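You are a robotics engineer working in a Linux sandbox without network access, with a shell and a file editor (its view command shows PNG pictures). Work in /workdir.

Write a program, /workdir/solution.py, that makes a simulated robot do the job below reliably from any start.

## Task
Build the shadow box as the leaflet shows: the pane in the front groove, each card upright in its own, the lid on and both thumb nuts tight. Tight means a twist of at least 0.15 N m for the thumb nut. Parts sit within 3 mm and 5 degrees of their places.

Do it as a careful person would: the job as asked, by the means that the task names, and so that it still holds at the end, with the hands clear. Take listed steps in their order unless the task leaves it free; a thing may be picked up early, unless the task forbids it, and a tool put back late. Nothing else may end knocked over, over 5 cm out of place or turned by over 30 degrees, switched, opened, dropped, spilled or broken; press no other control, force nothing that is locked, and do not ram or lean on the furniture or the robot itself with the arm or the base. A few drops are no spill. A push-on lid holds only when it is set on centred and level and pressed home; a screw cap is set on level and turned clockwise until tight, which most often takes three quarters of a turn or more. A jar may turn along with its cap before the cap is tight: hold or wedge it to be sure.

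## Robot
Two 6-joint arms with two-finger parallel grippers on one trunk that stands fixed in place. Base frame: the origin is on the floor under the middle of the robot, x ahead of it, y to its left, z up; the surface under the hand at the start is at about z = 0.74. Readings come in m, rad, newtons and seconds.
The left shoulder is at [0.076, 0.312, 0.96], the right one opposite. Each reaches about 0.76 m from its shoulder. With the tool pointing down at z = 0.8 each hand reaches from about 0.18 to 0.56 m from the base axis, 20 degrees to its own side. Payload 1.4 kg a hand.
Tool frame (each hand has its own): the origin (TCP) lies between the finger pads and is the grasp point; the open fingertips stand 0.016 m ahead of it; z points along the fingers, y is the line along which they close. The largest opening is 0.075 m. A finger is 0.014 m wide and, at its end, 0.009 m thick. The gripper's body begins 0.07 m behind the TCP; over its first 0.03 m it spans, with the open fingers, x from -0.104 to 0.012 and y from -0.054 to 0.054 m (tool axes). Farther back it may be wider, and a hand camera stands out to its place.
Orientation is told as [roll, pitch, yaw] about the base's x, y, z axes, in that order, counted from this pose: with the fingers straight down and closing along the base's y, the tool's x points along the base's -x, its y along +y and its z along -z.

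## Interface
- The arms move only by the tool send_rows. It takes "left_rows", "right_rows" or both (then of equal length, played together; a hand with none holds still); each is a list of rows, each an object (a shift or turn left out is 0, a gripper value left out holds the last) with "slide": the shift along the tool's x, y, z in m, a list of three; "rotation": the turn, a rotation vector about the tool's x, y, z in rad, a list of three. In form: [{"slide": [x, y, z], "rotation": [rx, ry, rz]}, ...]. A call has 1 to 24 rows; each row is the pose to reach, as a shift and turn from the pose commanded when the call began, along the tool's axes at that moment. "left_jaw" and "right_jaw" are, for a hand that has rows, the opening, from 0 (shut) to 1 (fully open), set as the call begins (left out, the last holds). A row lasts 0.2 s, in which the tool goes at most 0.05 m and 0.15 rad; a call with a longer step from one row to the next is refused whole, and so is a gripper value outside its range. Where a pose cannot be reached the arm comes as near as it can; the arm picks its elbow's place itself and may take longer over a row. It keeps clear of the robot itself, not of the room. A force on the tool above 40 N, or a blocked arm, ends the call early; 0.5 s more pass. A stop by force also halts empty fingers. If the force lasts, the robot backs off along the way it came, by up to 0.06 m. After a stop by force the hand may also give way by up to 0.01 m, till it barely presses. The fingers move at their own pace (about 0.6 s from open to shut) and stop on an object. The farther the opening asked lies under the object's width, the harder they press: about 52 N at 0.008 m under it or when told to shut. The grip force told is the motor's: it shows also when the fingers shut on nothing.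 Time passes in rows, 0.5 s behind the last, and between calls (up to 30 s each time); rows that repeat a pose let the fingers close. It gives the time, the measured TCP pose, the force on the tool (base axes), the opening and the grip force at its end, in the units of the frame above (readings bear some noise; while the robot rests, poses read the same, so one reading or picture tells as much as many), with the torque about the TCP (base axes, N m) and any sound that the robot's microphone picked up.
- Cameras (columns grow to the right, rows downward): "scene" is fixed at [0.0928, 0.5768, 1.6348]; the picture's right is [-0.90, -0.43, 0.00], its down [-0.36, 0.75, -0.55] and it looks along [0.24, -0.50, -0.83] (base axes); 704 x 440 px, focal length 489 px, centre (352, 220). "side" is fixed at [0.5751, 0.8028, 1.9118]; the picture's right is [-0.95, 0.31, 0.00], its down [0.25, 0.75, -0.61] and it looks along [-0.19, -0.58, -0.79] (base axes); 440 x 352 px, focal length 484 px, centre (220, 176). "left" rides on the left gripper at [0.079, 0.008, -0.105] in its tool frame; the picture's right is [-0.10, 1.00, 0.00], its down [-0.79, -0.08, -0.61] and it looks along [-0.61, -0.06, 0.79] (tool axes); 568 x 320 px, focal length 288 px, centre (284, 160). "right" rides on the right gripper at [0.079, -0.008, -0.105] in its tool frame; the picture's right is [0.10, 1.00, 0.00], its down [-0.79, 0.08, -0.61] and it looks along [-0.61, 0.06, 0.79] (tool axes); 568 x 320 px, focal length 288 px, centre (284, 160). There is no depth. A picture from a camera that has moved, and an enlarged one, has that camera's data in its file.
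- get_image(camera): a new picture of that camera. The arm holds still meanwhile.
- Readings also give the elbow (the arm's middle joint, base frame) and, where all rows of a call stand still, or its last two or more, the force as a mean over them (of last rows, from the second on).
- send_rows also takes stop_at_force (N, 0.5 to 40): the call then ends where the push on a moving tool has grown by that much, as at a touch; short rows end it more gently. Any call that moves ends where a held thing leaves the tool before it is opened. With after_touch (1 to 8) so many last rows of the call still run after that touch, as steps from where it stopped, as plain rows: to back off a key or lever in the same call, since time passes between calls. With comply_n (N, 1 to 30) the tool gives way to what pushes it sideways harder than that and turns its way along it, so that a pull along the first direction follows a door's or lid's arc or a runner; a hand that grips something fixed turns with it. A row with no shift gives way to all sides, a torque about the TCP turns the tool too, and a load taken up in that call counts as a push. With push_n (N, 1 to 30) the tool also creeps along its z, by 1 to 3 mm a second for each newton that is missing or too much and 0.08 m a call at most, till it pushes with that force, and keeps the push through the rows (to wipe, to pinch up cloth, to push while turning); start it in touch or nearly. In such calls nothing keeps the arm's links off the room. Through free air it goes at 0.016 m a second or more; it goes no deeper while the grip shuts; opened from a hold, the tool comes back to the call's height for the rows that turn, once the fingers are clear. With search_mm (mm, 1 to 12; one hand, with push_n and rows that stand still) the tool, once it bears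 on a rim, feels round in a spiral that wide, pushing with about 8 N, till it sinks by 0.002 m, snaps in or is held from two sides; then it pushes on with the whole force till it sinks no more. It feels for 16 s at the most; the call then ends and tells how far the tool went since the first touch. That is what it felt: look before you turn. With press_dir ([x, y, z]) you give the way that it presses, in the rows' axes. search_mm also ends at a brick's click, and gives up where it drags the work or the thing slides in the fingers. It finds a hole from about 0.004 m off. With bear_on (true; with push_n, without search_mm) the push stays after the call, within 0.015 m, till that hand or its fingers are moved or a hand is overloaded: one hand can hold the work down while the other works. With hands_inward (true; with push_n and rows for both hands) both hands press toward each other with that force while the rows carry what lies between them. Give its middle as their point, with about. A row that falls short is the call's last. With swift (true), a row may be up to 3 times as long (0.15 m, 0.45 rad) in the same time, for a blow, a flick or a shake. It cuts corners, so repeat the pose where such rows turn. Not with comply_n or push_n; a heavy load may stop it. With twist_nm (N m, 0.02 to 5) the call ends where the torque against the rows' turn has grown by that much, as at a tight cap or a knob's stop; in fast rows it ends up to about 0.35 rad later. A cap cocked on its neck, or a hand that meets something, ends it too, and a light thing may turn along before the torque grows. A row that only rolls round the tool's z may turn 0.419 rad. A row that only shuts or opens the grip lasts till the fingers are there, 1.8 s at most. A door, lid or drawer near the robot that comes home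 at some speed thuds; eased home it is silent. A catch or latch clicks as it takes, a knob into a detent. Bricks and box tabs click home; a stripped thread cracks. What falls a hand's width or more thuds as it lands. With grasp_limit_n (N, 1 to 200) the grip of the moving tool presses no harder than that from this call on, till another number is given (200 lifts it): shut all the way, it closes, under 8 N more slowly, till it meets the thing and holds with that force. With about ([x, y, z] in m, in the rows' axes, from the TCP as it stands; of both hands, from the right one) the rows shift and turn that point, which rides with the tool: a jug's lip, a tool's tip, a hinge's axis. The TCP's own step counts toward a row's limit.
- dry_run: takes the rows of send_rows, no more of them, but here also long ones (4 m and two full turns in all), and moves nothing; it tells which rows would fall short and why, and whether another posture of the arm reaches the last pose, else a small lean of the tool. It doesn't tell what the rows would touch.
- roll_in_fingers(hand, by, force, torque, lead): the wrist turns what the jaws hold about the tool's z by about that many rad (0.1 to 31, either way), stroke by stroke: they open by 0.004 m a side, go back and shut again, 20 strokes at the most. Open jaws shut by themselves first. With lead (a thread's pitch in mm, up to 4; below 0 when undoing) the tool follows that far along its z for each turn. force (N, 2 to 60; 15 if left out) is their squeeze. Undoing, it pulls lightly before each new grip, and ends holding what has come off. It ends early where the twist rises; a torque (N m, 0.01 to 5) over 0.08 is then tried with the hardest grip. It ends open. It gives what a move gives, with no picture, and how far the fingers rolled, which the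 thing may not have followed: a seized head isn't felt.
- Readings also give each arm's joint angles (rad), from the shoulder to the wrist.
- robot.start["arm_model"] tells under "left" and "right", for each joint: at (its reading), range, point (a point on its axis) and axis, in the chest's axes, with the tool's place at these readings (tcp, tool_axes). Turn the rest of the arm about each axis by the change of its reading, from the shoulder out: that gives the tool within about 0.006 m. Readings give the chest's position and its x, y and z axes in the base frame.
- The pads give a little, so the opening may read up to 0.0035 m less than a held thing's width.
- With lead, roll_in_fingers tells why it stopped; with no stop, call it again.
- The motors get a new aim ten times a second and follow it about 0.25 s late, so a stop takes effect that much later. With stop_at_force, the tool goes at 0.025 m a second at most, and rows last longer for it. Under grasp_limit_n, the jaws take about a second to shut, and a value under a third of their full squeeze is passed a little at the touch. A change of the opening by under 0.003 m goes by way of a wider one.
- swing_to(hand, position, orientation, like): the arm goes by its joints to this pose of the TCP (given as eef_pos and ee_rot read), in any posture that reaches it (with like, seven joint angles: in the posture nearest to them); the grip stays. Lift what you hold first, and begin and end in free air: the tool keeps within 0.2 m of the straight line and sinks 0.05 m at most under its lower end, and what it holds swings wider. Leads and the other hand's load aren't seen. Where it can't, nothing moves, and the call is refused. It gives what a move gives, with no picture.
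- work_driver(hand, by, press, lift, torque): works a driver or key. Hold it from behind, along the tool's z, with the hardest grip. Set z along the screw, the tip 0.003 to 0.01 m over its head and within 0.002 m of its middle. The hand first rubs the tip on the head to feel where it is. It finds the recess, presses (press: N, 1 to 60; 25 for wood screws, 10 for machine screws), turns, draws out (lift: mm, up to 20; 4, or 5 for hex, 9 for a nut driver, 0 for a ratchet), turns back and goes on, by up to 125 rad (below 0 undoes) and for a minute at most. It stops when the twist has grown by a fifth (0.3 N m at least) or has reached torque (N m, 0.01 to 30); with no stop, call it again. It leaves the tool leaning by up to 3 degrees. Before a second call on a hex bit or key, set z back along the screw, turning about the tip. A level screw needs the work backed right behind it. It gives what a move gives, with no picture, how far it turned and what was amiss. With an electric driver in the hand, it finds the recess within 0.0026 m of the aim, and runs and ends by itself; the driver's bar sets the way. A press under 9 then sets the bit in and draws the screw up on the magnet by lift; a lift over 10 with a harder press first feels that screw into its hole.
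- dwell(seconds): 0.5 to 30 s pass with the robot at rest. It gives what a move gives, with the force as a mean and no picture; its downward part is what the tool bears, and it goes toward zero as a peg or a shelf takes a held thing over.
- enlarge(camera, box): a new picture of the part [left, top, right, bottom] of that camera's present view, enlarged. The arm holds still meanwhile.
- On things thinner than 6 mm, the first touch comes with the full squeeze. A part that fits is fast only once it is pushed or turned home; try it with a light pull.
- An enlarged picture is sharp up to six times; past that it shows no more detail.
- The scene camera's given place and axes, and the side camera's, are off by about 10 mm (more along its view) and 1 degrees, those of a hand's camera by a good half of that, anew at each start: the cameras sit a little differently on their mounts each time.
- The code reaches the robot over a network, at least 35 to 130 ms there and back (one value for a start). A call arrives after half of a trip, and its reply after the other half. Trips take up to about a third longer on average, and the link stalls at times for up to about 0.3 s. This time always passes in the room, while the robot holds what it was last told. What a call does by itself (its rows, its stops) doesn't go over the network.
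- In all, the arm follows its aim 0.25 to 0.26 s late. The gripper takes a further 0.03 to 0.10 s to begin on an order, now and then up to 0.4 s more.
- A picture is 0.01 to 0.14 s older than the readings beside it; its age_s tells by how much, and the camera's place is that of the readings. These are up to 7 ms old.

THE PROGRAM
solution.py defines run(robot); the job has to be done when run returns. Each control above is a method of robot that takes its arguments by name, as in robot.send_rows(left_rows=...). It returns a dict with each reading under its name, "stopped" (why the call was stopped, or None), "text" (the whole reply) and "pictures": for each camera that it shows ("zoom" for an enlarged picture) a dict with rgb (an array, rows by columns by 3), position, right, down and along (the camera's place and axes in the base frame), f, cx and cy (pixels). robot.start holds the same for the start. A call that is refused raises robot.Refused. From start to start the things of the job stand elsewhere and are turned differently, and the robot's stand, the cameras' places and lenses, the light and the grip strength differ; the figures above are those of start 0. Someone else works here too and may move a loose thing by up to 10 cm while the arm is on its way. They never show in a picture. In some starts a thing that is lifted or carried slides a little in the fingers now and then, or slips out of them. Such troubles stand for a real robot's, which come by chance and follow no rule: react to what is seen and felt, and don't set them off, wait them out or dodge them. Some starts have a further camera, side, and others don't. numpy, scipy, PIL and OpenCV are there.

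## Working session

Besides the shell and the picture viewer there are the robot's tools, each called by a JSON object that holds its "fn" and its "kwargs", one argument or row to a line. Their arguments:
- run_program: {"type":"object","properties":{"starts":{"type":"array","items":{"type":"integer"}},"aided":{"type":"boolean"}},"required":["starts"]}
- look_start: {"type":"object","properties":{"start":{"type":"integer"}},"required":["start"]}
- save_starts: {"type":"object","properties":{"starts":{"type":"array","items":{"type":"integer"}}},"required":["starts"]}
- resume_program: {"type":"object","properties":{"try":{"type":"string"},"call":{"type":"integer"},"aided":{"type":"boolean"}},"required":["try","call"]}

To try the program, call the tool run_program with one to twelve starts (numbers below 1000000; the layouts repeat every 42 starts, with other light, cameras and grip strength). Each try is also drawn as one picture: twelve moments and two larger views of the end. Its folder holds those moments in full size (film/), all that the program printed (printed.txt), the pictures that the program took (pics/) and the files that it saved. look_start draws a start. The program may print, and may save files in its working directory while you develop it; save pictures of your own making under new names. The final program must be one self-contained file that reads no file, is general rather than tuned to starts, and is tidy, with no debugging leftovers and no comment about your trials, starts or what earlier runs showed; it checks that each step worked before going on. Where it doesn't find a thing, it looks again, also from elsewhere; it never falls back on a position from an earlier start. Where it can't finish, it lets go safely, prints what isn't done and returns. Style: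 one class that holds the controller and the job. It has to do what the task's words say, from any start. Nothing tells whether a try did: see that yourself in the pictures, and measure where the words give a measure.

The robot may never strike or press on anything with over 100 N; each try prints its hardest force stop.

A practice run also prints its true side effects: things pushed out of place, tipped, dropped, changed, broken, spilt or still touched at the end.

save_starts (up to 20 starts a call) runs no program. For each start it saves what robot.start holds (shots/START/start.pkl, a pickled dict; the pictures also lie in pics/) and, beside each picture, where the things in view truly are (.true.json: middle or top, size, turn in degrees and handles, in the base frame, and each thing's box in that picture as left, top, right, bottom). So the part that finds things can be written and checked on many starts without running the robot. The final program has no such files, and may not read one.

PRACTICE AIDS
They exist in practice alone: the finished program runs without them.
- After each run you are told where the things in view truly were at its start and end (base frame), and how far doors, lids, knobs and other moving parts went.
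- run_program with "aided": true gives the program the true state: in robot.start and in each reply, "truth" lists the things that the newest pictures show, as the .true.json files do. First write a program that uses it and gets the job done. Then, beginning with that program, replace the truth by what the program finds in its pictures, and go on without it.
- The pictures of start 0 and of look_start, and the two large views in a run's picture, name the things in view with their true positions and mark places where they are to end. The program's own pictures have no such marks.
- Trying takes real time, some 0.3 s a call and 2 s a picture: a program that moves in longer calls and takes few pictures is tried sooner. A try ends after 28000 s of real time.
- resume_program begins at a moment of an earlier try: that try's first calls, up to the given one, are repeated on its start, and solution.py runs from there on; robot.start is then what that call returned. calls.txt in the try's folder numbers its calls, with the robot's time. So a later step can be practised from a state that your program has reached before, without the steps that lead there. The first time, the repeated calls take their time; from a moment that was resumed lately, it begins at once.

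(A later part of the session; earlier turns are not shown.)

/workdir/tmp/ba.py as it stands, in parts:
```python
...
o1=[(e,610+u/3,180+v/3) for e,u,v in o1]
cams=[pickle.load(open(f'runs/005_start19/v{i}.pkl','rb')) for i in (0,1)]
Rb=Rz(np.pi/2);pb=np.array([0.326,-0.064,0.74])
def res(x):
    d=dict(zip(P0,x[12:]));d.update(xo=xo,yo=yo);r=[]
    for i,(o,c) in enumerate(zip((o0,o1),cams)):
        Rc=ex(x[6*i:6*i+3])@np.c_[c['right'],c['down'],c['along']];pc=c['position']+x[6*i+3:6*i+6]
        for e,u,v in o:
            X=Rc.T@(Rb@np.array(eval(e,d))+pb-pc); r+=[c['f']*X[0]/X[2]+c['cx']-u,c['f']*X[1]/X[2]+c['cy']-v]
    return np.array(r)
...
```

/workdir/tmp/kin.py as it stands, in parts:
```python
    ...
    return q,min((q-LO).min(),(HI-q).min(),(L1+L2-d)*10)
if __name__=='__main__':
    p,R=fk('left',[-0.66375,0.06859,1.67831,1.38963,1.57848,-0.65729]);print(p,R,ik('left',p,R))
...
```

{"fn": "run_program", "kwargs": {
  "starts": [3,4,8,10],
  "aided": true
}}

```text
start 3: the program ran to its end; ended at 18 s after 14 calls; force stops 0; side effects: none; picture: runs/007_start3/film.png
truly, at the start (base frame, m): box frame middle [0.556, -0.142, 0.808], turned -8.0 degrees; front pane middle [0.412, -0.344, 0.796], turned -106.0 degrees; snow card middle [0.488, 0.087, 0.796], turned -86.0 degrees; fir card middle [0.458, -0.357, 0.796], turned -106.0 degrees; village card middle [0.44, 0.083, 0.796], turned -86.0 degrees; hill card middle [0.504, -0.371, 0.796], turned -106.0 degrees; mountain card middle [0.536, 0.09, 0.796], turned -86.0 degrees; sky card middle [0.55, -0.384, 0.796], turned -106.0 degrees; backing card middle [0.584, 0.093, 0.796], turned -86.0 degrees; frame lid middle [0.339, 0.089, 0.753], turned -91.0 degrees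; thumb nut middle [0.372, -0.177, 0.747], turned 91.0 degrees; thumb nut middle [0.35, -0.292, 0.747], turned 100.0 degrees; ribbon reel middle [0.385, 0.455, 0.749], turned -80.0 degrees; red mailer right inner wall middle [0.393, 0.585, 0.741], turned to -0.0 degrees (shut 90.0, open 0.0); card holder middle [0.481, -0.364, 0.754], turned -106.0 degrees; red mailer right wall top middle [0.393, 0.615, 0.741], turned to -0.0 degrees (shut 90.0, open 0.0)
truly, at the end (base frame, m): box frame middle [0.494, -0.143, 0.808], turned 2.0 degrees; front pane middle [0.412, -0.344, 0.796], turned -106.0 degrees; snow card middle [0.488, 0.087, 0.796], turned -86.0 degrees; fir card middle [0.458, -0.357, 0.796], turned -106.0 degrees; village card middle [0.44, 0.083, 0.796], turned -86.0 degrees; hill card middle [0.504, -0.371, 0.796], turned -106.0 degrees; mountain card middle [0.536, 0.09, 0.796], turned -86.0 degrees; sky card middle [0.55, -0.384, 0.796], turned -106.0 degrees; backing card middle [0.584, 0.093, 0.796], turned -86.0 degrees; frame lid middle [0.339, 0.089, 0.753], turned -91.0 degrees; thumb nut middle [0.372, -0.177, 0.747], turned 91.0 degrees; thumb nut middle [0.35, -0.292, 0.747], turned 100.0 degrees; card holder middle [0.512, 0.088, 0.754], turned -86.0 degrees; ribbon reel middle [0.385, 0.455, 0.749], turned -80.0 degrees; card holder middle [0.481, -0.364, 0.754], turned -106.0 degrees; red mailer right inner wall middle [0.393, 0.585, 0.741], turned to -0.0 degrees (shut 90.0, open 0.0)
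truly, parts that move: red mailer right inner wall turns from 90 (shut) to 0 (open) degrees: -0 at the start, -0 to -0 on the way, -0 at the end; red mailer right wall top turns from 90 (shut) to 0 (open) degrees: -0 at the start, -0 to -0 on the way, -0 at the end
(np.float64(0.09668101979345992), 'right', -0.03, -0.4, 0)
 right t 4.3 p [ 0.5345 -0.085   0.9091] dp mm [-0.6 -0.4  1.2] dr deg [0.02 0.17 0.3 ] dq [-0.05 -0.03 -0.19  0.34 -0.19 -0.31] F [-0.1, 1.5, 0.2] T [0.02, 0.01, 0.06] w 0.038 0.1
 right t 5.3 p [ 0.533  -0.0857  0.85  ] dp mm [-0.7 -0.4  2. ] dr deg [0.01 0.06 0.04] dq [ 0.03 -0.33  0.14  0.19  0.08 -0.04] F [-4.3, -2.2, -1.1] T [0.03, -0.07, -0.01] w 0.038 0.1
grip right t 6.9 p [ 0.5329 -0.0849  0.8504] dp mm [-0.8  0.4  2.4] dr deg [-0.13 -0.15 -1.33] dq [ 0.26 -0.21 -0.15  0.48  0.66  1.45] F [-1.2, 2.8, 5.6] T [-0.79, 0.29, -0.5] w 0.0057 53.9
lift right t 8.8 p [ 0.5311 -0.0857  0.8558] dp mm [-2.6 -0.4 -6.2] dr deg [ 0.01  0.81 -0.35] dq [-0.08  0.54  0.39  0.05 -0.26  0.48] F [-3.3, -2.5, -8.5] T [0.24, -0.06, 0.01] w 0.0056 54.1
('box frame', [0.555, -0.144, 0.811], -7.0, 2)
turn right t 13.5 p [ 0.4639 -0.0894  0.8551] dp mm [-2.1 -0.4 -6.9] dr deg [-0.21  0.92 -0.09] dq [-0.05  0.82  0.07  0.02 -0.25  0.12] F [2.0, -0.6, -9.7] T [0.21, -0.05, 0.0] w 0.0056 54.4
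('box frame', [0.495, -0.144, 0.811], 2.0, 2) [ 0.496 -0.142] 0.0
down right t 14.9 p [ 0.4623 -0.0902  0.8494] dp mm [-3.7 -1.2  1.4] dr deg [-0.74  0.63 -0.14] dq [ 0.18 -0.09 -0.19  1.35  0.44  0.24] F [1.9, 5.6, 6.5] T [-0.92, 0.56, -0.26] w 0.0057 54.0
('box frame', [0.494, -0.143, 0.808], 2.0, 0)
real 26.236884355545044

start 4: the program ran to its end; ended at 19 s after 14 calls; force stops 0; side effects: none; picture: runs/007_start4/film.png
truly, at the start (base frame, m): box frame middle [0.442, -0.026, 0.808], turned 91.0 degrees; front pane middle [0.47, -0.285, 0.796], turned -78.0 degrees; snow card middle [0.548, 0.203, 0.796], turned -97.0 degrees; fir card middle [0.517, -0.275, 0.796], turned -78.0 degrees; village card middle [0.5, 0.209, 0.796], turned -97.0 degrees; hill card middle [0.564, -0.265, 0.796], turned -78.0 degrees; mountain card middle [0.595, 0.197, 0.796], turned -97.0 degrees; sky card middle [0.611, -0.256, 0.796], turned -78.0 degrees; backing card middle [0.643, 0.191, 0.796], turned -97.0 degrees; frame lid middle [0.359, 0.229, 0.753], turned -97.0 degrees; thumb nut middle [0.283, -0.085, 0.747], turned 65.0 degrees; thumb nut middle [0.291, -0.163, 0.747], turned 71.0 degrees; ribbon reel middle [0.385, 0.555, 0.749], turned -80.0 degrees; red mailer right inner wall middle [0.393, 0.685, 0.741], turned to -0.0 degrees (shut 90.0, open 0.0); red mailer right wall top middle [0.393, 0.715, 0.741], turned to -0.0 degrees (shut 90.0, open 0.0); red mailer right front ear middle [0.315, 0.754, 0.741], turned to -0.0 degrees (shut 90.0, open 0.0)
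truly, at the end (base frame, m): box frame middle [0.386, -0.029, 0.808], turned 126.0 degrees; front pane middle [0.47, -0.285, 0.796], turned -78.0 degrees; snow card middle [0.548, 0.203, 0.796], turned -97.0 degrees; fir card middle [0.517, -0.275, 0.796], turned -78.0 degrees; village card middle [0.5, 0.209, 0.796], turned -97.0 degrees; hill card middle [0.564, -0.265, 0.796], turned -78.0 degrees; mountain card middle [0.595, 0.197, 0.796], turned -97.0 degrees; sky card middle [0.611, -0.256, 0.796], turned -78.0 degrees; backing card middle [0.643, 0.191, 0.796], turned -97.0 degrees; frame lid middle [0.359, 0.229, 0.753], turned -97.0 degrees; thumb nut middle [0.283, -0.085, 0.747], turned 65.0 degrees; thumb nut middle [0.291, -0.163, 0.747], turned 71.0 degrees; ribbon reel middle [0.385, 0.555, 0.749], turned -80.0 degrees; card holder middle [0.54, -0.27, 0.754], turned -78.0 degrees; card holder middle [0.571, 0.2, 0.754], turned -97.0 degrees; red mailer right inner wall middle [0.393, 0.685, 0.741], turned to -0.0 degrees (shut 90.0, open 0.0)
truly, parts that move: red mailer right inner wall turns from 90 (shut) to 0 (open) degrees: -0 at the start, -0 to -0 on the way, -0 at the end; red mailer right wall top turns from 90 (shut) to 0 (open) degrees: -0 at the start, -0 to -0 on the way, -0 at the end; red mailer right front ear turns from 90 (shut) to 0 (open) degrees: -0 at the start, -0 to -0 on the way, -0 at the end
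(0.36, 'right', 0, -0.2, 0)
 right t 5.2 p [ 0.3903 -0.0258  0.9105] dp mm [ 0.7 -1.6  1.1] dr deg [ 0.   -0.22 -0.65] dq [-0.18 -0.34  0.38 -0.21  0.17  0.48] F [-1.8, -2.2, -1.0] T [-0.02, -0.01, -0.01] w 0.0381 0.0
 right t 6.5 p [ 0.3874 -0.0274  0.8498] dp mm [-1.6 -0.5  1.8] dr deg [ 0.17  0.   -0.13] dq [ 0.06 -0.53  0.43 -0.05 -0.14  0.2 ] F [-0.2, -0.1, 1.4] T [-0.02, 0.03, -0.01] w 0.0381 0.0
grip right t 8.1 p [ 0.3876 -0.0275  0.8498] dp mm [-1.4 -0.6  1.8] dr deg [0.23 0.01 1.19] dq [ 0.06 -0.53  0.43  0.06 -0.31 -1.12] F [1.3, 0.5, 4.1] T [0.07, 0.37, 0.37] w 0.0058 52.5
lift right t 9.8 p [ 0.3814 -0.0291  0.856 ] dp mm [-7.6 -2.2 -6. ] dr deg [-0.09  2.08  0.23] dq [-0.05  0.36  0.87  0.44 -1.28 -0.09] F [-1.9, -2.6, -10.7] T [0.03, 0.4, 0.03] w 0.0057 51.7
('box frame', [0.431, -0.03, 0.81], 88.0, 2)
turn right t 14.6 p [ 0.3456 -0.059   0.8606] dp mm [ 3.5  1.8 -1.4] dr deg [ 0.33 -0.39 -2.01] dq [-0.14  0.52 -0.36 -1.01 -0.05  1.86] F [0.8, 0.8, -1.8] T [0.02, -0.05, -0.43] w 0.0056 52.0
('box frame', [0.386, -0.029, 0.808], 126.0, 0) [ 0.382 -0.026] 131.10704565915762
down right t 15.9 p [ 0.3445 -0.0584  0.8582] dp mm [ 2.4  2.4 10.2] dr deg [ 0.61 -0.81 -1.82] dq [ 0.03 -0.98 -0.92  0.64  0.07  1.86] F [0.7, 0.8, 23.2] T [-0.11, 0.38, -0.3] w 0.0056 52.0
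('box frame', [0.386, -0.029, 0.808], 126.0, 0)
real 28.058271169662476

start 8: the program ran to its end; ended at 18 s after 14 calls; force stops 0; side effects: none; picture: runs/007_start8/film.png
truly, at the start (base frame, m): box frame middle [0.464, -0.136, 0.808], turned 59.0 degrees; front pane middle [0.393, -0.437, 0.796], turned -79.0 degrees; snow card middle [0.442, 0.081, 0.796], turned -77.0 degrees; fir card middle [0.44, -0.429, 0.796], turned -79.0 degrees; village card middle [0.395, 0.07, 0.796], turned -77.0 degrees; hill card middle [0.488, -0.42, 0.796], turned -79.0 degrees; mountain card middle [0.489, 0.092, 0.796], turned -77.0 degrees; sky card middle [0.535, -0.411, 0.796], turned -79.0 degrees; backing card middle [0.535, 0.103, 0.796], turned -77.0 degrees; frame lid middle [0.275, 0.093, 0.753], turned -86.0 degrees; thumb nut middle [0.238, -0.314, 0.747], turned 65.0 degrees; thumb nut middle [0.409, -0.297, 0.747], turned -137.0 degrees; ribbon reel middle [0.335, 0.405, 0.749], turned -80.0 degrees; red mailer right inner wall middle [0.343, 0.535, 0.741], turned to -0.0 degrees (shut 90.0, open 0.0); red mailer right wall top middle [0.343, 0.565, 0.741], turned to -0.0 degrees (shut 90.0, open 0.0); red mailer right outer wall middle [0.343, 0.596, 0.741], turned to -0.0 degrees (shut 90.0, open 0.0)
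truly, at the end (base frame, m): box frame middle [0.401, -0.129, 0.808], turned 21.0 degrees; front pane middle [0.393, -0.437, 0.796], turned -79.0 degrees; snow card middle [0.442, 0.081, 0.796], turned -77.0 degrees; fir card middle [0.44, -0.429, 0.796], turned -79.0 degrees; village card middle [0.395, 0.07, 0.796], turned -77.0 degrees; hill card middle [0.488, -0.42, 0.796], turned -79.0 degrees; mountain card middle [0.489, 0.092, 0.796], turned -77.0 degrees; sky card middle [0.535, -0.411, 0.796], turned -79.0 degrees; backing card middle [0.535, 0.103, 0.796], turned -77.0 degrees; frame lid middle [0.275, 0.093, 0.753], turned -86.0 degrees; thumb nut middle [0.238, -0.314, 0.747], turned 65.0 degrees; card holder middle [0.465, 0.087, 0.754], turned -77.0 degrees; ribbon reel middle [0.335, 0.405, 0.749], turned -80.0 degrees; red mailer right inner wall middle [0.343, 0.535, 0.741], turned to -0.0 degrees (shut 90.0, open 0.0); red mailer right wall top middle [0.343, 0.565, 0.741], turned to -0.0 degrees (shut 90.0, open 0.0); red mailer right front ear middle [0.265, 0.604, 0.741], turned to -0.0 degrees (shut 90.0, open 0.0)
truly, parts that move: red mailer right inner wall turns from 90 (shut) to 0 (open) degrees: -0 at the start, -0 to -0 on the way, -0 at the end; red mailer right wall top turns from 90 (shut) to 0 (open) degrees: -0 at the start, -0 to -0 on the way, -0 at the end; red mailer right outer wall turns from 90 (shut) to 0 (open) degrees: -0 at the start, -0 to -0 on the way, -0 at the end; red mailer right front ear turns from 90 (shut) to 0 (open) degrees: -0 at the start, -0 to -0 on the way, -0 at the end
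(0.36, 'right', 0, -0.2, 0)
 right t 4.2 p [ 0.419  -0.108   0.9096] dp mm [ 0.4 -1.2  0.5] dr deg [-0.09 -0.14 -0.58] dq [-0.1  -0.13  0.03  0.    0.21  0.41] F [1.2, 0.5, 0.8] T [0.04, 0.02, -0.01] w 0.0379 0.0
 right t 5.5 p [ 0.4184 -0.109   0.8495] dp mm [-0.2 -0.3  1.5] dr deg [0.04 0.17 0.05] dq [-0.09 -0.11 -0.25  0.41 -0.15  0.03] F [0.0, 0.9, 0.0] T [-0.02, 0.07, -0.01] w 0.0379 0.1
grip right t 7.0 p [ 0.4159 -0.1078  0.8491] dp mm [-2.7  0.9  1.1] dr deg [ 0.4   0.75 -1.53] dq [-0.09 -0.11 -0.02  0.52 -0.44  1.63] F [0.6, 0.8, 3.1] T [0.01, 0.44, -0.31] w 0.0056 56.0
lift right t 8.8 p [ 0.4098 -0.1074  0.8563] dp mm [-8.8  1.3 -5.7] dr deg [ 0.56  2.76 -0.68] dq [-0.09  0.8   0.16  1.04 -1.76  0.89] F [-1.8, -1.1, -11.3] T [0.27, 0.43, 0.0] w 0.0056 56.4
('box frame', [0.455, -0.134, 0.812], 61.0, 2)
turn right t 13.5 p [ 0.3814 -0.0803  0.8556] dp mm [-5.4  5.6 -6.4] dr deg [1.71 1.79 0.21] dq [ 0.01  0.78  0.44 -0.61 -2.34  0.27] F [-3.0, -2.2, -12.0] T [0.53, 0.2, 0.04] w 0.0056 55.9
('box frame', [0.401, -0.131, 0.812], 21.0, 1) [ 0.404 -0.136] 18.892954340842383
down right t 14.8 p [ 0.3826 -0.0808  0.8496] dp mm [-4.2  5.1  1.6] dr deg [ 1.43  1.39 -0.04] dq [ 0.13 -0.03 -0.34  0.81 -1.82  0.61] F [2.0, 3.3, 6.3] T [-0.37, 0.49, -0.04] w 0.0056 56.1
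('box frame', [0.401, -0.129, 0.808], 21.0, 0)
real 27.313684701919556

start 10: the program ran to its end; ended at 17 s after 14 calls; force stops 0; side effects: none; picture: runs/007_start10/film.png
truly, at the start (base frame, m): box frame middle [0.434, -0.131, 0.808], turned -179.0 degrees; front pane middle [0.429, -0.376, 0.796], turned -84.0 degrees; snow card middle [0.511, 0.093, 0.796], turned -73.0 degrees; fir card middle [0.477, -0.371, 0.796], turned -84.0 degrees; village card middle [0.465, 0.078, 0.796], turned -73.0 degrees; hill card middle [0.525, -0.366, 0.796], turned -84.0 degrees; mountain card middle [0.557, 0.107, 0.796], turned -73.0 degrees; sky card middle [0.572, -0.36, 0.796], turned -84.0 degrees; backing card middle [0.603, 0.121, 0.796], turned -73.0 degrees; frame lid middle [0.332, 0.157, 0.753], turned -90.0 degrees; thumb nut middle [0.459, -0.249, 0.747], turned 112.0 degrees; thumb nut middle [0.278, -0.353, 0.747], turned 101.0 degrees; ribbon reel middle [0.385, 0.455, 0.749], turned -80.0 degrees; red mailer right inner wall middle [0.393, 0.585, 0.741], turned to -0.0 degrees (shut 90.0, open 0.0); red mailer right wall top middle [0.393, 0.615, 0.741], turned to -0.0 degrees (shut 90.0, open 0.0); card holder middle [0.501, -0.368, 0.754], turned -84.0 degrees
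truly, at the end (base frame, m): box frame middle [0.375, -0.149, 0.808], turned 179.0 degrees; front pane middle [0.429, -0.376, 0.796], turned -84.0 degrees; snow card middle [0.511, 0.093, 0.796], turned -73.0 degrees; fir card middle [0.477, -0.371, 0.796], turned -84.0 degrees; village card middle [0.465, 0.078, 0.796], turned -73.0 degrees; hill card middle [0.525, -0.366, 0.796], turned -84.0 degrees; mountain card middle [0.557, 0.107, 0.796], turned -73.0 degrees; sky card middle [0.572, -0.36, 0.796], turned -84.0 degrees; backing card middle [0.603, 0.121, 0.796], turned -73.0 degrees; frame lid middle [0.332, 0.157, 0.753], turned -90.0 degrees; thumb nut middle [0.459, -0.249, 0.747], turned 112.0 degrees; thumb nut middle [0.278, -0.353, 0.747], turned 101.0 degrees; card holder middle [0.501, -0.368, 0.754], turned -84.0 degrees; ribbon reel middle [0.385, 0.455, 0.749], turned -80.0 degrees; red mailer right inner wall middle [0.393, 0.585, 0.741], turned to -0.0 degrees (shut 90.0, open 0.0); red mailer right wall top middle [0.393, 0.615, 0.741], turned to -0.0 degrees (shut 90.0, open 0.0)
truly, parts that move: red mailer right inner wall turns from 90 (shut) to 0 (open) degrees: -0 at the start, -0 to -0 on the way, -0 at the end; red mailer right wall top turns from 90 (shut) to 0 (open) degrees: -0 at the start, -0 to -0 on the way, -0 at the end
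(0.36, 'right', 0, -0.2, 3.141592653589793)
 right t 3.3 p [ 0.4362 -0.1835  0.91  ] dp mm [-0.7  1.  -0.2] dr deg [ 0.17 -0.17  0.44] dq [ 0.15 -0.26  0.44 -0.39 -0.18 -0.24] F [-2.7, -1.1, -0.1] T [0.05, 0.03, 0.07] w 0.0382 0.1
 right t 4.5 p [ 0.4336 -0.1833  0.8498] dp mm [-1.3  0.7  1.8] dr deg [-0.11 -0.17  0.01] dq [ 0.22 -0.5   0.33 -0.01  0.12  0.21] F [0.0, 0.5, 1.4] T [-0.01, 0.06, -0.03] w 0.0382 0.1
grip right t 6.0 p [ 0.4334 -0.182   0.8491] dp mm [-1.5  2.   1.1] dr deg [ 0.4  -0.16  0.28] dq [ 0.22 -0.38  0.39 -0.18 -0.39  0.03] F [-3.8, -1.7, 0.1] T [0.4, -0.42, 0.07] w 0.0063 49.7
lift right t 7.8 p [ 0.4328 -0.1877  0.8563] dp mm [-2.1 -3.7 -5.7] dr deg [-1.58  0.31  0.06] dq [ 0.22  0.42  0.72 -0.39  1.38 -0.08] F [-0.2, -0.2, -11.0] T [-0.41, -0.03, 0.03] w 0.0063 50.2
('box frame', [0.433, -0.14, 0.811], -180.0, 3)
turn right t 12.5 p [ 0.3737 -0.19    0.8569] dp mm [-0.3 -6.  -5.1] dr deg [-1.97  0.45  0.18] dq [ 0.02  0.94  0.05  0.16  1.67 -0.54] F [1.5, 0.2, -9.0] T [-0.34, -0.13, -0.02] w 0.0063 49.8
('box frame', [0.375, -0.145, 0.811], 179.0, 3) [ 0.374 -0.131] -180.0
down right t 13.7 p [ 0.3715 -0.191   0.8524] dp mm [-2.5 -7.   4.4] dr deg [-1.86  0.56  0.44] dq [-0.21 -0.41 -0.56  2.    1.39 -0.94] F [3.8, -7.1, 12.6] T [0.99, 0.5, 0.0] w 0.0063 49.8
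('box frame', [0.375, -0.149, 0.808], 179.0, 0)
real 26.52581262588501
```

```bash
cd /workdir; ls -l --time-style=full-iso runs/*/film.png
```

```text
-rw-r--r-- 1 agent agent  964435 1970-01-01 00:00:00.000000000 +0000 runs/002_start0/film.png
-rw-r--r-- 1 agent agent  957093 1970-01-01 00:00:00.000000000 +0000 runs/003_start3/film.png
-rw-r--r-- 1 agent agent 1389771 1970-01-01 00:00:00.000000000 +0000 runs/004_start0/film.png
-rw-r--r-- 1 agent agent 1348125 1970-01-01 00:00:00.000000000 +0000 runs/005_start19/film.png
-rw-r--r-- 1 agent agent 1566997 1970-01-01 00:00:00.000000000 +0000 runs/006_start19/film.png
-rw-r--r-- 1 agent agent 1238035 1970-01-01 00:00:00.000000000 +0000 runs/007_start10/film.png
-rw-r--r-- 1 agent agent 1282268 1970-01-01 00:00:00.000000000 +0000 runs/007_start3/film.png
-rw-r--r-- 1 agent agent 1292236 1970-01-01 00:00:00.000000000 +0000 runs/007_start4/film.png
-rw-r--r-- 1 agent agent 1254721 1970-01-01 00:00:00.000000000 +0000 runs/007_start8/film.png
```

```bash
cd /workdir; python3 - <<'E'
import cv2,numpy as np
a=cv2.imread('runs/005_start19/v6.png')[0:640,300:1500]; b=cv2.imread('runs/005_start19/v9.png')[320:960,560:1160]
cv2.imwrite('tmp/a.png',np.hstack([a,b]))
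ims=[]
for s in range(12):
    ims.append(np.hstack([cv2.imread(f'shots/{s}/pics/000_{h}.png')[100:] for h in ('left','right')]))
cv2.imwrite('tmp/b.png',cv2.resize(np.hstack([np.vstack(ims[:6]),np.vstack(ims[6:])]),None,fx=0.7,fy=0.7,interpolation=cv2.INTER_AREA))
E
```

```text
(no output)
```

View /workdir/tmp/a.png

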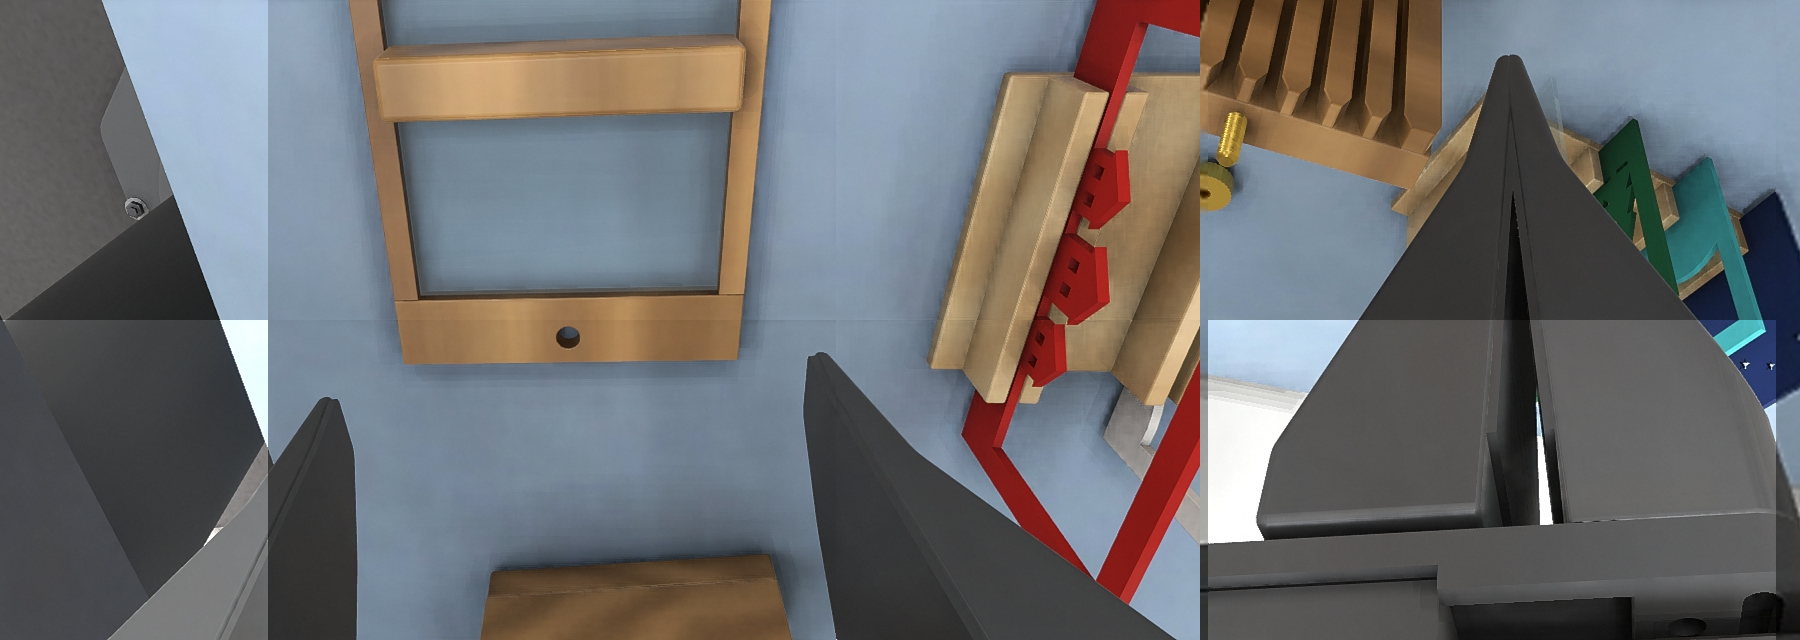

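View /workdir/tmp/b.png

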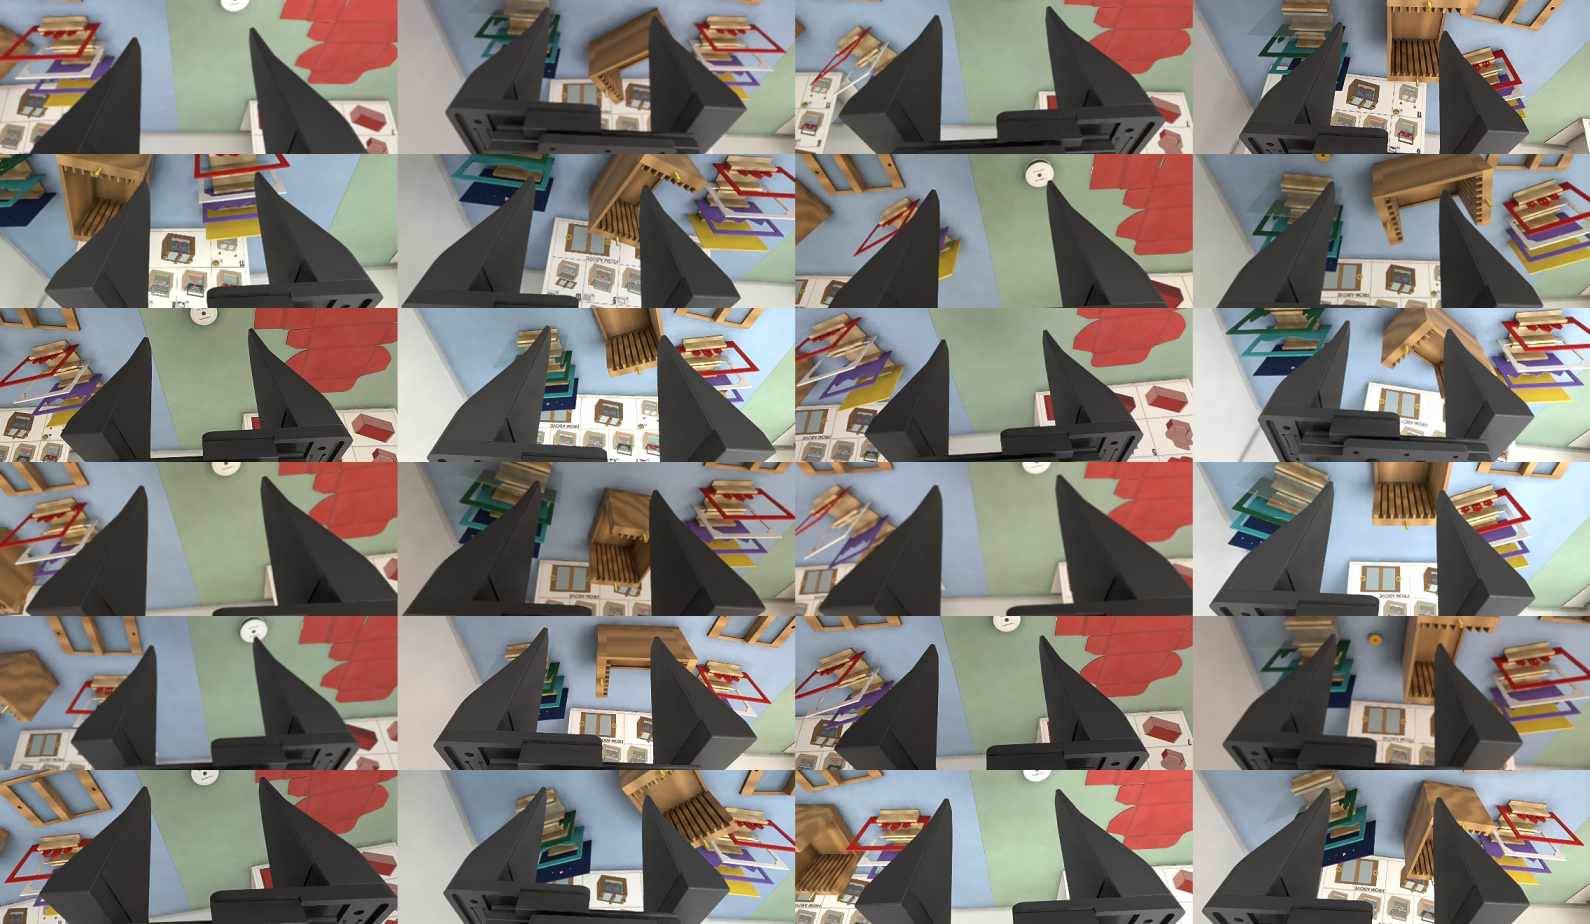

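```bash
mkdir -p /workdir/src; cd /workdir; cat > src/a_head.py <<'E'
"""Builds the shadow box: eight sheets from back to front, the lid, two thumb nuts.

Things are found by fitting the edges of their known shapes to the pictures: roughly in
the fixed camera, then closely in the hand cameras, relative to the fingers.
"""
import itertools
from types import SimpleNamespace

import cv2
import numpy as np
from scipy.spatial import ConvexHull
from scipy.spatial.transform import Rotation

MM = 0.001
DEG = np.pi / 180
TABLE = 0.74


# ---------------------------------------------------------------- poses (4 x 4 matrices)

def shift(x=0.0, y=0.0, z=0.0):
    pose = np.eye(4)
    pose[:3, 3] = x, y, z
    return pose


def turn(x=0.0, y=0.0, z=0.0):
    pose = np.eye(4)
    pose[:3, :3] = Rotation.from_rotvec([x, y, z]).as_matrix()
    return pose


def inverse(pose):
    back = np.eye(4)
    back[:3, :3] = pose[:3, :3].T
    back[:3, 3] = -pose[:3, :3].T @ pose[:3, 3]
    return back


def apply(pose, points):
    return np.asarray(points) @ pose[:3, :3].T + pose[:3, 3]


def step_pose(step):
    return shift(*step[:3]) @ turn(*step[3:])


def step_between(a, b):
    """Shift and rotation vector that lead from pose a to pose b, in a's axes."""
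    rel = inverse(a) @ b
    return np.r_[rel[:3, 3], Rotation.from_matrix(rel[:3, :3]).as_rotvec()]


def gap(a, b):
    step = step_between(a, b)
    return np.linalg.norm(step[:3]), np.linalg.norm(step[3:])


def standing(x, y, yaw, z=TABLE):
    return shift(x, y, z) @ turn(z=yaw)


def yaw_of(pose):
    return np.arctan2(pose[1, 0], pose[0, 0])


def wrap(angle, period=2 * np.pi):
    return (angle + period / 2) % period - period / 2


def grid(*axes):
    return np.stack(np.meshgrid(*axes, indexing='ij'), -1).reshape(-1, len(axes))


DOWN = turn(y=np.pi)


E
cat > src/c_shapes.py <<'E'
# ---------------------------------------------------------------- shapes (sizes in mm)

def block(xs, ys, zs):
    return grid(xs, ys, zs).astype(float)


def ring(radius, z, x=0.0, sides=24):
    angle = np.arange(sides) * 2 * np.pi / sides
    return np.c_[x + radius * np.cos(angle), radius * np.sin(angle), np.full(sides, z)]


def mirrored(solids):
    return solids + [np.asarray(solid) * [-1, 1, 1] for solid in solids]


def facets(corners):
    """Planes and edges (two ends, two face normals) of a convex solid."""
    hull = ConvexHull(corners)
    planes, face = np.unique(hull.equations.round(6) + 0.0, axis=0, return_inverse=True)
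    face = face.ravel()
    edges = [(*hull.points[np.delete(hull.simplices[i], k)], planes[face[i], :3], planes[face[j], :3])
             for i, others in enumerate(hull.neighbors) for k, j in enumerate(others)
             if face[i] < face[j]]
    return planes, edges


def hole_rim(x, z, radius):
    rim = ring(radius, z, x, 12)
    return [(a, b, np.array([0.0, 0.0, 1.0]), ([x, 0, z] - (a + b) / 2) / radius)
            for a, b in zip(rim, np.roll(rim, 1, 0))]


def make_shape(solids, colour=None, rims=(), spacing=4.0):
    """Convex solids, and points along those edges that stand free."""
    parts = [facets(solid) for solid in solids]
    shape = SimpleNamespace(colour=colour, planes=[planes * [1, 1, 1, MM] for planes, _ in parts],
                            corners=np.vstack(solids) * MM)
    shape.low, shape.high = shape.corners.min(0), shape.corners.max(0)
    rows = []
    for is_rim, edges in ((0, [e for _, edges in parts for e in edges]), (1, rims)):
        for a, b, first, second in edges:
            length = np.linalg.norm(b - a)
            count = max(1, round(length / spacing))
            rows += [np.r_[(a + (b - a) * (k + 0.5) / count) * MM, (b - a) / length, first, second, is_rim]
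                     for k in range(count)]
    rows = np.array(rows)
    points, first, second = rows[:, :3], rows[:, 6:9], rows[:, 9:12]
    inward = -(first + second) / np.linalg.norm(first + second, axis=1)[:, None]
    touching = sum(depth_in(shape, points + 0.2 * MM * (normal + 0.5 * inward)) > 0 for normal in (first, second))
    rows = rows[(touching == 0) | (rows[:, 12] == 1)]
    shape.points, shape.along, shape.first, shape.second = np.split(rows[:, :12], 4, axis=1)
    shape.sharp = (shape.first * shape.second).sum(1) < 0.75
    return shape


def depth_in(shape, points):
    """How far inside the shape the points lie (below zero: outside)."""
    return np.max([-(points @ planes[:, :3].T + planes[:, 3]).max(-1) for planes in shape.planes], axis=0)


def hidden_by(shape, pose, eye, points):
    """Whether the shape lies between the eye and each point."""
    local = inverse(pose)
    eye, rays = apply(local, eye), (points - eye) @ local[:3, :3].T
    hidden = np.zeros(len(points), bool)
    for planes in shape.planes:
        room = -(planes[:, :3] @ eye + planes[:, 3]) - 0.03 * MM
        rate = rays @ planes[:, :3].T
        with np.errstate(divide='ignore', invalid='ignore'):
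            at = room / rate
        enter = np.where(rate < 0, at, 0).max(1)
        leave = np.where(rate >= 0, at, 1).min(1)
        hidden |= enter < np.minimum(leave, 1)
    return hidden


E
cat > src/e_vision.py <<'E'
# ---------------------------------------------------------------- pictures

def chroma(rgb):
    logs = np.log(np.asarray(rgb, np.float32) + 12)
    return np.stack([logs[..., 0] - logs[..., 1], logs[..., 2] - logs[..., 1]], -1)


def likeness(shape, rgb):
    """From 0 to 1: how well colours suit the shape's, in brighter or dimmer light."""
    if shape.colour is None:
        return np.ones(rgb.shape[:-1], np.float32)
    middle, spread = np.float32(shape.colour[:2]), np.float32(shape.colour[2:])
    return np.exp(-0.5 * np.square(np.square((chroma(rgb) - middle) / spread).sum(-1)))


def make_view(picture, pose=None):
    """A picture with its lens, its camera's pose, and the things that may block its sight."""
    if pose is None:
        pose = shift(*picture['position'])
        axes = np.array([picture['right'], picture['down'], picture['along']]).T
        pose[:3, :3] = Rotation.from_matrix(axes).as_matrix()
    image = cv2.GaussianBlur(np.asarray(picture['rgb'], np.float32), (0, 0), 0.7)
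    return SimpleNamespace(image=image, pose=pose, f=picture['f'], blockers=[], size=np.array(image.shape[1::-1]),
                           centre=np.array([picture['cx'], picture['cy']]) - 0.5)


def project(view, points):
    local = apply(inverse(view.pose), points)
    return local[..., :2] / np.maximum(local[..., 2:], 0.005) * view.f + view.centre


def in_frame(view, pixels, border=2):
    return ((pixels > border) & (pixels < view.size - 1 - border)).all(-1)


def sample(image, pixels):
    pixels = np.float32(pixels)
    return cv2.remap(image, pixels[..., 0], pixels[..., 1], cv2.INTER_LINEAR, borderMode=cv2.BORDER_REPLICATE)


def visible_edges(view, shape, pose, limit=700):
    """The shape's edge points that the view shows, with their outward normals in the picture."""
    eye = view.pose[:3, 3]
    sight = apply(inverse(pose), eye) - shape.points
    faces = [(normals * sight).sum(1) > 0 for normals in (shape.first, shape.second)]
    outline = faces[0] != faces[1]
    index = np.flatnonzero(outline | (faces[0] & shape.sharp))
    index = index[in_frame(view, project(view, apply(pose, shape.points[index])))]
    for other, where in [(shape, pose)] + view.blockers:
        index = index[~hidden_by(other, where, eye, apply(pose, shape.points[index]))]
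    if len(index) > limit:
        index = index[np.linspace(0, len(index) - 1, limit).astype(int)]
    points = shape.points[index]
    pixels = project(view, apply(pose, points))
    tangent = project(view, apply(pose, points + MM * shape.along[index])) - pixels
    normal = tangent[:, ::-1] * [1, -1] / np.maximum(np.linalg.norm(tangent, axis=1), 1e-9)[:, None]
    outward = project(view, apply(pose, points + MM * (shape.first + shape.second)[index])) - pixels
    normal *= np.where((outward * normal).sum(1) < 0, -1, 1)[:, None]
    return SimpleNamespace(points=points, pixels=pixels, normal=normal, outline=outline[index])


def edge_candidates(view, shape, edges, reach):
    """For each edge point, offsets along its normal and how clear an edge of the shape lies there."""
    offsets = np.arange(-reach - 2.5, reach + 2.6, 0.5)
    line = edges.pixels[:, None] + offsets[None, :, None] * edges.normal[:, None]
    tangent = (edges.normal[:, ::-1] * [1, -1])[:, None]
    colours = sum(sample(view.image, line + k * tangent) for k in (-2, -1, 0, 1, 2)) / 5
    level = np.sqrt(colours[:, 1:-1].mean(-1) + 20) / 11
    slope = np.linalg.norm(colours[:, 2:] - colours[:, :-2], axis=-1) / level
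    before, peak, after = slope[:, 3:-5], slope[:, 4:-4], slope[:, 5:-3]
    offsets = offsets[5:-5] + 0.25 * np.clip((before - after) / np.minimum(before + after - 2 * peak, -1e-6), -1, 1)
    alike = likeness(shape, colours)
    inner, outer = np.maximum(alike[:, :-10], alike[:, 2:-8]), alike[:, 10:]
    suits = np.where(edges.outline[:, None], inner, np.minimum(inner, outer))
    clear = np.clip((peak - 1.5) / 5, 0, 1) * (peak > before) * (peak >= after) * suits
    return offsets, clear * (1 + 0.25 * np.log1p(peak / 10))


def fit(views, shape, pose, sigma, reaches=(6, 4, 3, 2), prior=None):
    """Moves the pose till the shape's edges lie on those in the views.

    sigma: how far it may stray from the prior, along and about its own axes. Gives the pose,
    the share of the visible edge points that are matched, and their number.
    """
    prior = pose if prior is None else prior
    stiffness = np.diag(1 / np.square(sigma))
    for reach in reaches:
        sets = []
        for view in views:
            edges = visible_edges(view, shape, pose)
            if len(edges.points) > 3:
                sets.append((view, edges, *edge_candidates(view, shape, edges, reach)))
        if not sets:
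            return SimpleNamespace(pose=pose, share=0.0, count=0, spread=np.asarray(sigma))
        for width in (0.7 * reach, 0.45 * reach, 0.3 * reach):
            normal_matrix, pull, matched = stiffness.copy(), stiffness @ step_between(pose, prior), []
            for view, edges, offsets, clear in sets:
                local = apply(inverse(view.pose) @ pose, edges.points)
                moved = ((project(view, apply(pose, edges.points)) - edges.pixels) * edges.normal).sum(1)
                miss = offsets - moved[:, None]
                merit = clear / (1 + np.square(miss / width)) ** 2
                best = merit.argmax(1)[:, None]
                weight, error = (np.take_along_axis(a, best, 1)[:, 0] for a in (merit, miss))
                slope = np.c_[edges.normal, -(edges.normal * local[:, :2]).sum(1) / local[:, 2]] * view.f / local[:, 2:]
                slope = slope @ view.pose[:3, :3].T @ pose[:3, :3]
                rows = np.c_[slope, np.cross(edges.points, slope)]
                weight = weight / (2.0 * width) ** 2
                normal_matrix += rows.T @ (rows * weight[:, None])
                pull += rows.T @ (error * weight)
                matched.append((np.minimum(clear, 1) * np.exp(-0.5 * np.square(miss / 0.8))).max(1))
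            pose = pose @ step_pose(np.linalg.solve(normal_matrix, pull))
    matched = np.concatenate(matched)
    return SimpleNamespace(pose=pose, share=matched.mean(), count=matched.sum(),
                           spread=np.sqrt(np.diag(np.linalg.inv(normal_matrix))))


E
cat > tmp/dev.py <<'E'
import sys,os,pickle,json,glob
sys.path.insert(0,'/workdir/tmp')
def load(parts=None):
    src=''.join(open(f).read() for f in sorted(glob.glob('/workdir/src/*.py')) if parts is None or os.path.basename(f)[0] in parts)
    return src
import numpy as np, cv2
np.set_printoptions(precision=4,suppress=True,linewidth=170)
def loadpic(path):
    if os.path.exists(path+'.pkl'): d=pickle.load(open(path+'.pkl','rb'))
    else: d=json.load(open(path+'.json'))
    d['rgb']=cv2.imread(path+'.png')[:,:,::-1].copy(); return d
def draw(G,view,items,k=1,img=None):
    im=np.clip(view.image if img is None else img,0,255).astype(np.uint8)[:,:,::-1]
    im=cv2.resize(im,None,fx=k,fy=k,interpolation=cv2.INTER_CUBIC)
    for shape,pose in items:
        e=G['visible_edges'](view,shape,pose,5000)
        for p,o in zip(e.pixels,e.outline):
            cv2.circle(im,tuple(int(round(x*16)) for x in ((p+0.5)*k-0.5)),14,(0,255,0) if o else (255,0,255),-1,cv2.LINE_AA,4)
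    return im
E
cat > tmp/dims.py <<'E'
from dev import *
exec(load('ace'))
G=globals()
def box(P):
    g=SimpleNamespace(**P); s=[]
    ys=[g.y0-g.pt*k for k in range(8)]
    lims=[(ys[0]+g.w/2,g.yb)]+[(ys[k+1]+g.w/2,ys[k]-g.w/2) for k in range(7)]+[(-56,ys[7]-g.w/2)]
    for a,b in lims:
        s.append(np.vstack([block((g.xr,g.xw),(a,b),(g.zf,g.Hr-g.c)),block((g.xr,g.xi),(a+g.cw,max(b-g.cw,a+g.cw+0.6)),(g.Hr,))]))
    s.append(np.vstack([block((g.xw,89),(-56,56),(g.zf,g.H-g.c)),block((g.xi,89),(-56,56),(g.H,))]))
    s.append(np.vstack([ring(g.rs,g.H,g.xs,12),ring(g.rs,g.S-g.sc,g.xs,12),ring(g.rs-g.sc,g.S,g.xs,12)]))
    return mirrored(s)+[block((-89,89),(-56,56),(0,g.zf)),block((-g.xi,g.xi),(g.yb,56),(g.zf,g.H)),block((-g.xr,g.xr),(-56,g.ys),(g.zf,g.zs))],[]
PB=dict(H=117.5,xi=74,xw=71,xr=65,yb=50.4,zf=16,y0=42,pt=12,w=4,c=4.7,cw=2.6,Hr=117,ys=-50.7,zs=22,xs=80.8,S=135,rs=3,sc=1)
def lid(P):
    g=SimpleNamespace(**P)
    return mirrored([block((g.xi,89),(-56,56),(0,g.t))])+[block((-g.xi,g.xi),(s*g.yi,s*56),(0,g.t)) for s in(-1,1)]+[block((-g.hx,g.hx),(-g.hy,g.hy),(g.t,g.hz))],hole_rim(g.xh,g.t,g.rh)+hole_rim(-g.xh,g.t,g.rh)
PL=dict(xi=66,yi=49,t=6,hx=8,hy=52,hz=26,xh=81,rh=4)
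def holder(P):
    g=SimpleNamespace(**P)
    return [block((-45,45),(-90,90),(0,g.t))]+[block((-g.x,g.x),(y+s*g.a,y+s*g.b),(g.t,g.h)) for y in(-72,-24,24,72) for s in(-1,1)],[]
PH=dict(t=6,x=45,a=2,b=8,h=28)
def refine(build,P,obs,free,name,colour=None,rounds=3):
    from scipy.optimize import least_squares
    for it in range(rounds):
        so,ri=build(P); sh=make_shape(so,colour,ri,2.0)
        V=np.vstack(so+[np.array([r[0] for r in ri])] if ri else so)
        # displacement of each sample per parameter from its edge's two ends
        ed=[e for s_ in so for e in facets(s_)[1]]+list(ri)
        A=np.array([e[0] for e in ed]);B=np.array([e[1] for e in ed])
        dV=[]
        for k in free:
            so2,ri2=build({**P,k:P[k]+0.01}); dV.append((np.vstack(so2+[np.array([r[0] for r in ri2])] if ri else so2)-V)/0.01)
        dV=np.array(dV); near=lambda X:np.linalg.norm(X[:,None]-V[None],axis=2).argmin(1)
        ia,ib=near(A),near(B)
        data=[]
        for o in obs:
            v=o['view']; r=fit([v],sh,o['pose'],[.05]*3+[.2]*3,o.pop('reach',(4,3,2))); o['pose']=r.pose
            e=visible_edges(v,sh,r.pose,3000); off,cl=edge_candidates(v,sh,e,4 if it==0 else 3)
            m=cl/(1+(off/2.5)**2); b=m.argmax(1); ok=m.max(1)>0.4; off=off[np.arange(len(b)),b]
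            X=e.points/MM; t=np.clip(((X[:,None]-A)*(B-A)).sum(2)/((B-A)**2).sum(1),0,1); j=np.linalg.norm(X[:,None]-A-t[...,None]*(B-A),axis=2).argmin(1); t=t[np.arange(len(j)),j][:,None]
            D=dV[:,ia[j]]*(1-t)+dV[:,ib[j]]*t
            data.append((v,r.pose,e.points[ok],D[:,ok],(e.pixels+off[:,None]*e.normal)[ok],e.normal[ok])); o['r']=r
        def res(x):
            out=[x[:len(free)]*0.3]
            for i,(v,T,X,D,U,N) in enumerate(data):
                out.append(((project(v,apply(T@step_pose(x[len(free)+6*i:][:6]*1e-3),X+np.tensordot(x[:len(free)],D,1)*MM))-U)*N).sum(1))
            return np.concatenate(out)
        s=least_squares(res,np.zeros(len(free)+6*len(obs)),loss='cauchy',f_scale=0.6)
        for k,d in zip(free,s.x): P[k]+=d
        for i,o in enumerate(obs): o['pose']=o['pose']@step_pose(s.x[len(free)+6*i:][:6]*1e-3)
        print(name,{k:round(float(P[k]),2) for k in free},[round(o['r'].share,2) for o in obs],np.median(abs(s.fun)))
    for i,o in enumerate(obs):
        cv2.imwrite(f'tmp/{name}{i}.png',draw(G,o['view'],[(sh,o['pose'])]))
        print('  err',np.round((o['pose'][:3,3]-o['true'][:3,3])*1e3,1),np.round(np.degrees(step_between(o['true'],o['pose'])[3:]),1))
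def pnp(i,true,pts):
    v=make_view(loadpic(f'runs/005_start19/v{i}'))
    from scipy.optimize import least_squares
    X=np.array([p[:3] for p in pts])*MM;U=np.array([p[3:] for p in pts])
    s=least_squares(lambda x:np.r_[(project(v,apply(true@step_pose(x),X))-U).ravel(),x*20],np.zeros(6))
    return dict(view=v,pose=true@step_pose(s.x),true=true,reach=(8,6,4,3))
if __name__=='__main__':
    TB=standing(.326,-.064,np.pi/2)
    obs=[pnp(0,TB,[(-89,56,117,496,41),(89,56,117,1253,112),(-89,-56,117,555,440),(89,56,0,1130,14),(65,-56,22,1006,329)]),
         pnp(1,TB,[(89,56,117,1083,470),(74,56,117,1094,421),(65,-56,112,639,350),(65,50,16,1020,228),(65,-44,16,735,211)]),
         pnp(4,TB,[(-89,-56,117,1399,561),(-89,-56,0,1219,274),(-89,56,0,1612,243),(-74,-56,117,1381,608),(89,-56,117,1580,912)]),
         pnp(5,TB,[(89,56,0,336,294)][:0]+[(89,-56,0,336,294),(89,-56,117,110,488),(74,-56,117,50,496)])]
    refine(box,PB,obs,[k for k in PB if k not in('xw',)],'box')
    TL=standing(.32,.207,-95*DEG)
    obs=[pnp(6,TL,[(89,-56,6,704,363),(89,56,6,1037,359),(8,-52,26,680,122),(8,52,26,1041,110),(66,-49,6,718,298)]),
         pnp(5,TL,[(89,56,6,571,224),(-89,56,6,1116,189),(81,0,6,556,31),(8,52,26,818,197),(-8,52,26,868,195)]),
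         pnp(0,TL,[(89,56,6,1278,301),(89,-56,6,1436,3),(81,0,6,1369,172),(-8,52,26,1530,338)])]
    refine(lid,PL,obs,list(PL),'lid')
E
python3 tmp/dims.py
```

```text
box {'H': 117.1, 'xi': 73.62, 'xr': 64.66, 'yb': 50.3, 'zf': 16.02, 'y0': 42.11, 'pt': 12.04, 'w': 3.78, 'c': 4.93, 'cw': 2.55, 'Hr': 117.07, 'ys': -50.16, 'zs': 22.64, 'xs': 80.3, 'S': 134.23, 'rs': 2.98, 'sc': 0.97} [np.float64(0.72), np.float64(0.77), np.float64(0.12), np.float64(0.91)] 0.18981301083465918
box {'H': 117.14, 'xi': 73.58, 'xr': 64.66, 'yb': 50.3, 'zf': 16.01, 'y0': 42.11, 'pt': 12.04, 'w': 3.77, 'c': 5.02, 'cw': 2.55, 'Hr': 117.12, 'ys': -50.14, 'zs': 22.7, 'xs': 80.27, 'S': 134.21, 'rs': 3.01, 'sc': 1.01} [np.float64(0.92), np.float64(0.9), np.float64(0.1), np.float64(0.93)] 0.18079052515583108
box {'H': 116.69, 'xi': 73.58, 'xr': 64.65, 'yb': 50.3, 'zf': 16.03, 'y0': 42.11, 'pt': 12.04, 'w': 3.77, 'c': 5.05, 'cw': 2.55, 'Hr': 116.68, 'ys': -50.15, 'zs': 22.28, 'xs': 80.27, 'S': 133.76, 'rs': 3.0, 'sc': 0.99} [np.float64(0.92), np.float64(0.9), np.float64(0.1), np.float64(0.94)] 0.1783088933987482
  err [2.6 4.7 0.8] [0.8 0.3 1.1]
  err [-7.2  5.8  1.5] [ 0.6 -0.3  1.4]
  err [-76.   16.2 -14.7] [  1.6 -10.4  30.9]
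  err [15.4 -8.8 13. ] [-2.9  2.7  2.3]
lid {'xi': 66.05, 'yi': 48.81, 't': 6.19, 'hx': 7.95, 'hy': 52.16, 'hz': 25.54, 'xh': 80.19, 'rh': 4.01} [np.float64(0.59), np.float64(0.66), np.float64(0.4)] 0.4091458409441892
lid {'xi': 66.1, 'yi': 48.8, 't': 6.5, 'hx': 7.97, 'hy': 52.34, 'hz': 25.42, 'xh': 79.89, 'rh': 4.09} [np.float64(0.58), np.float64(0.72), np.float64(0.42)] 0.3924083974892288
lid {'xi': 66.1, 'yi': 48.78, 't': 6.56, 'hx': 7.97, 'hy': 52.45, 'hz': 25.24, 'xh': 79.9, 'rh': 4.06} [np.float64(0.57), np.float64(0.73), np.float64(0.45)] 0.3728843276152623
  err [  4.2 -21.1 -19.3] [ 2.7 -9.2  2.2]
  err [ 7.9 -9.7 -8.2] [17.8 -2.   2.6]
  err [-8.6  0.7  2.9] [-5.3 -2.3  4.2]
```

```bash
cd /workdir; python3 - <<'E'
import cv2,numpy as np
a=cv2.imread('tmp/lid0.png')[0:400,600:1100]; b=cv2.imread('tmp/lid1.png')[0:400,480:1180]; c=cv2.imread('tmp/lid2.png')[0:400,1204:]
d=cv2.imread('tmp/box0.png')[0:520,440:1300]; e=cv2.imread('tmp/box1.png')[0:520,500:1340]
cv2.imwrite('tmp/a.png',np.vstack([np.hstack([a,b,c]),np.hstack([d,e])]))
E
```

```text
(no output)
```

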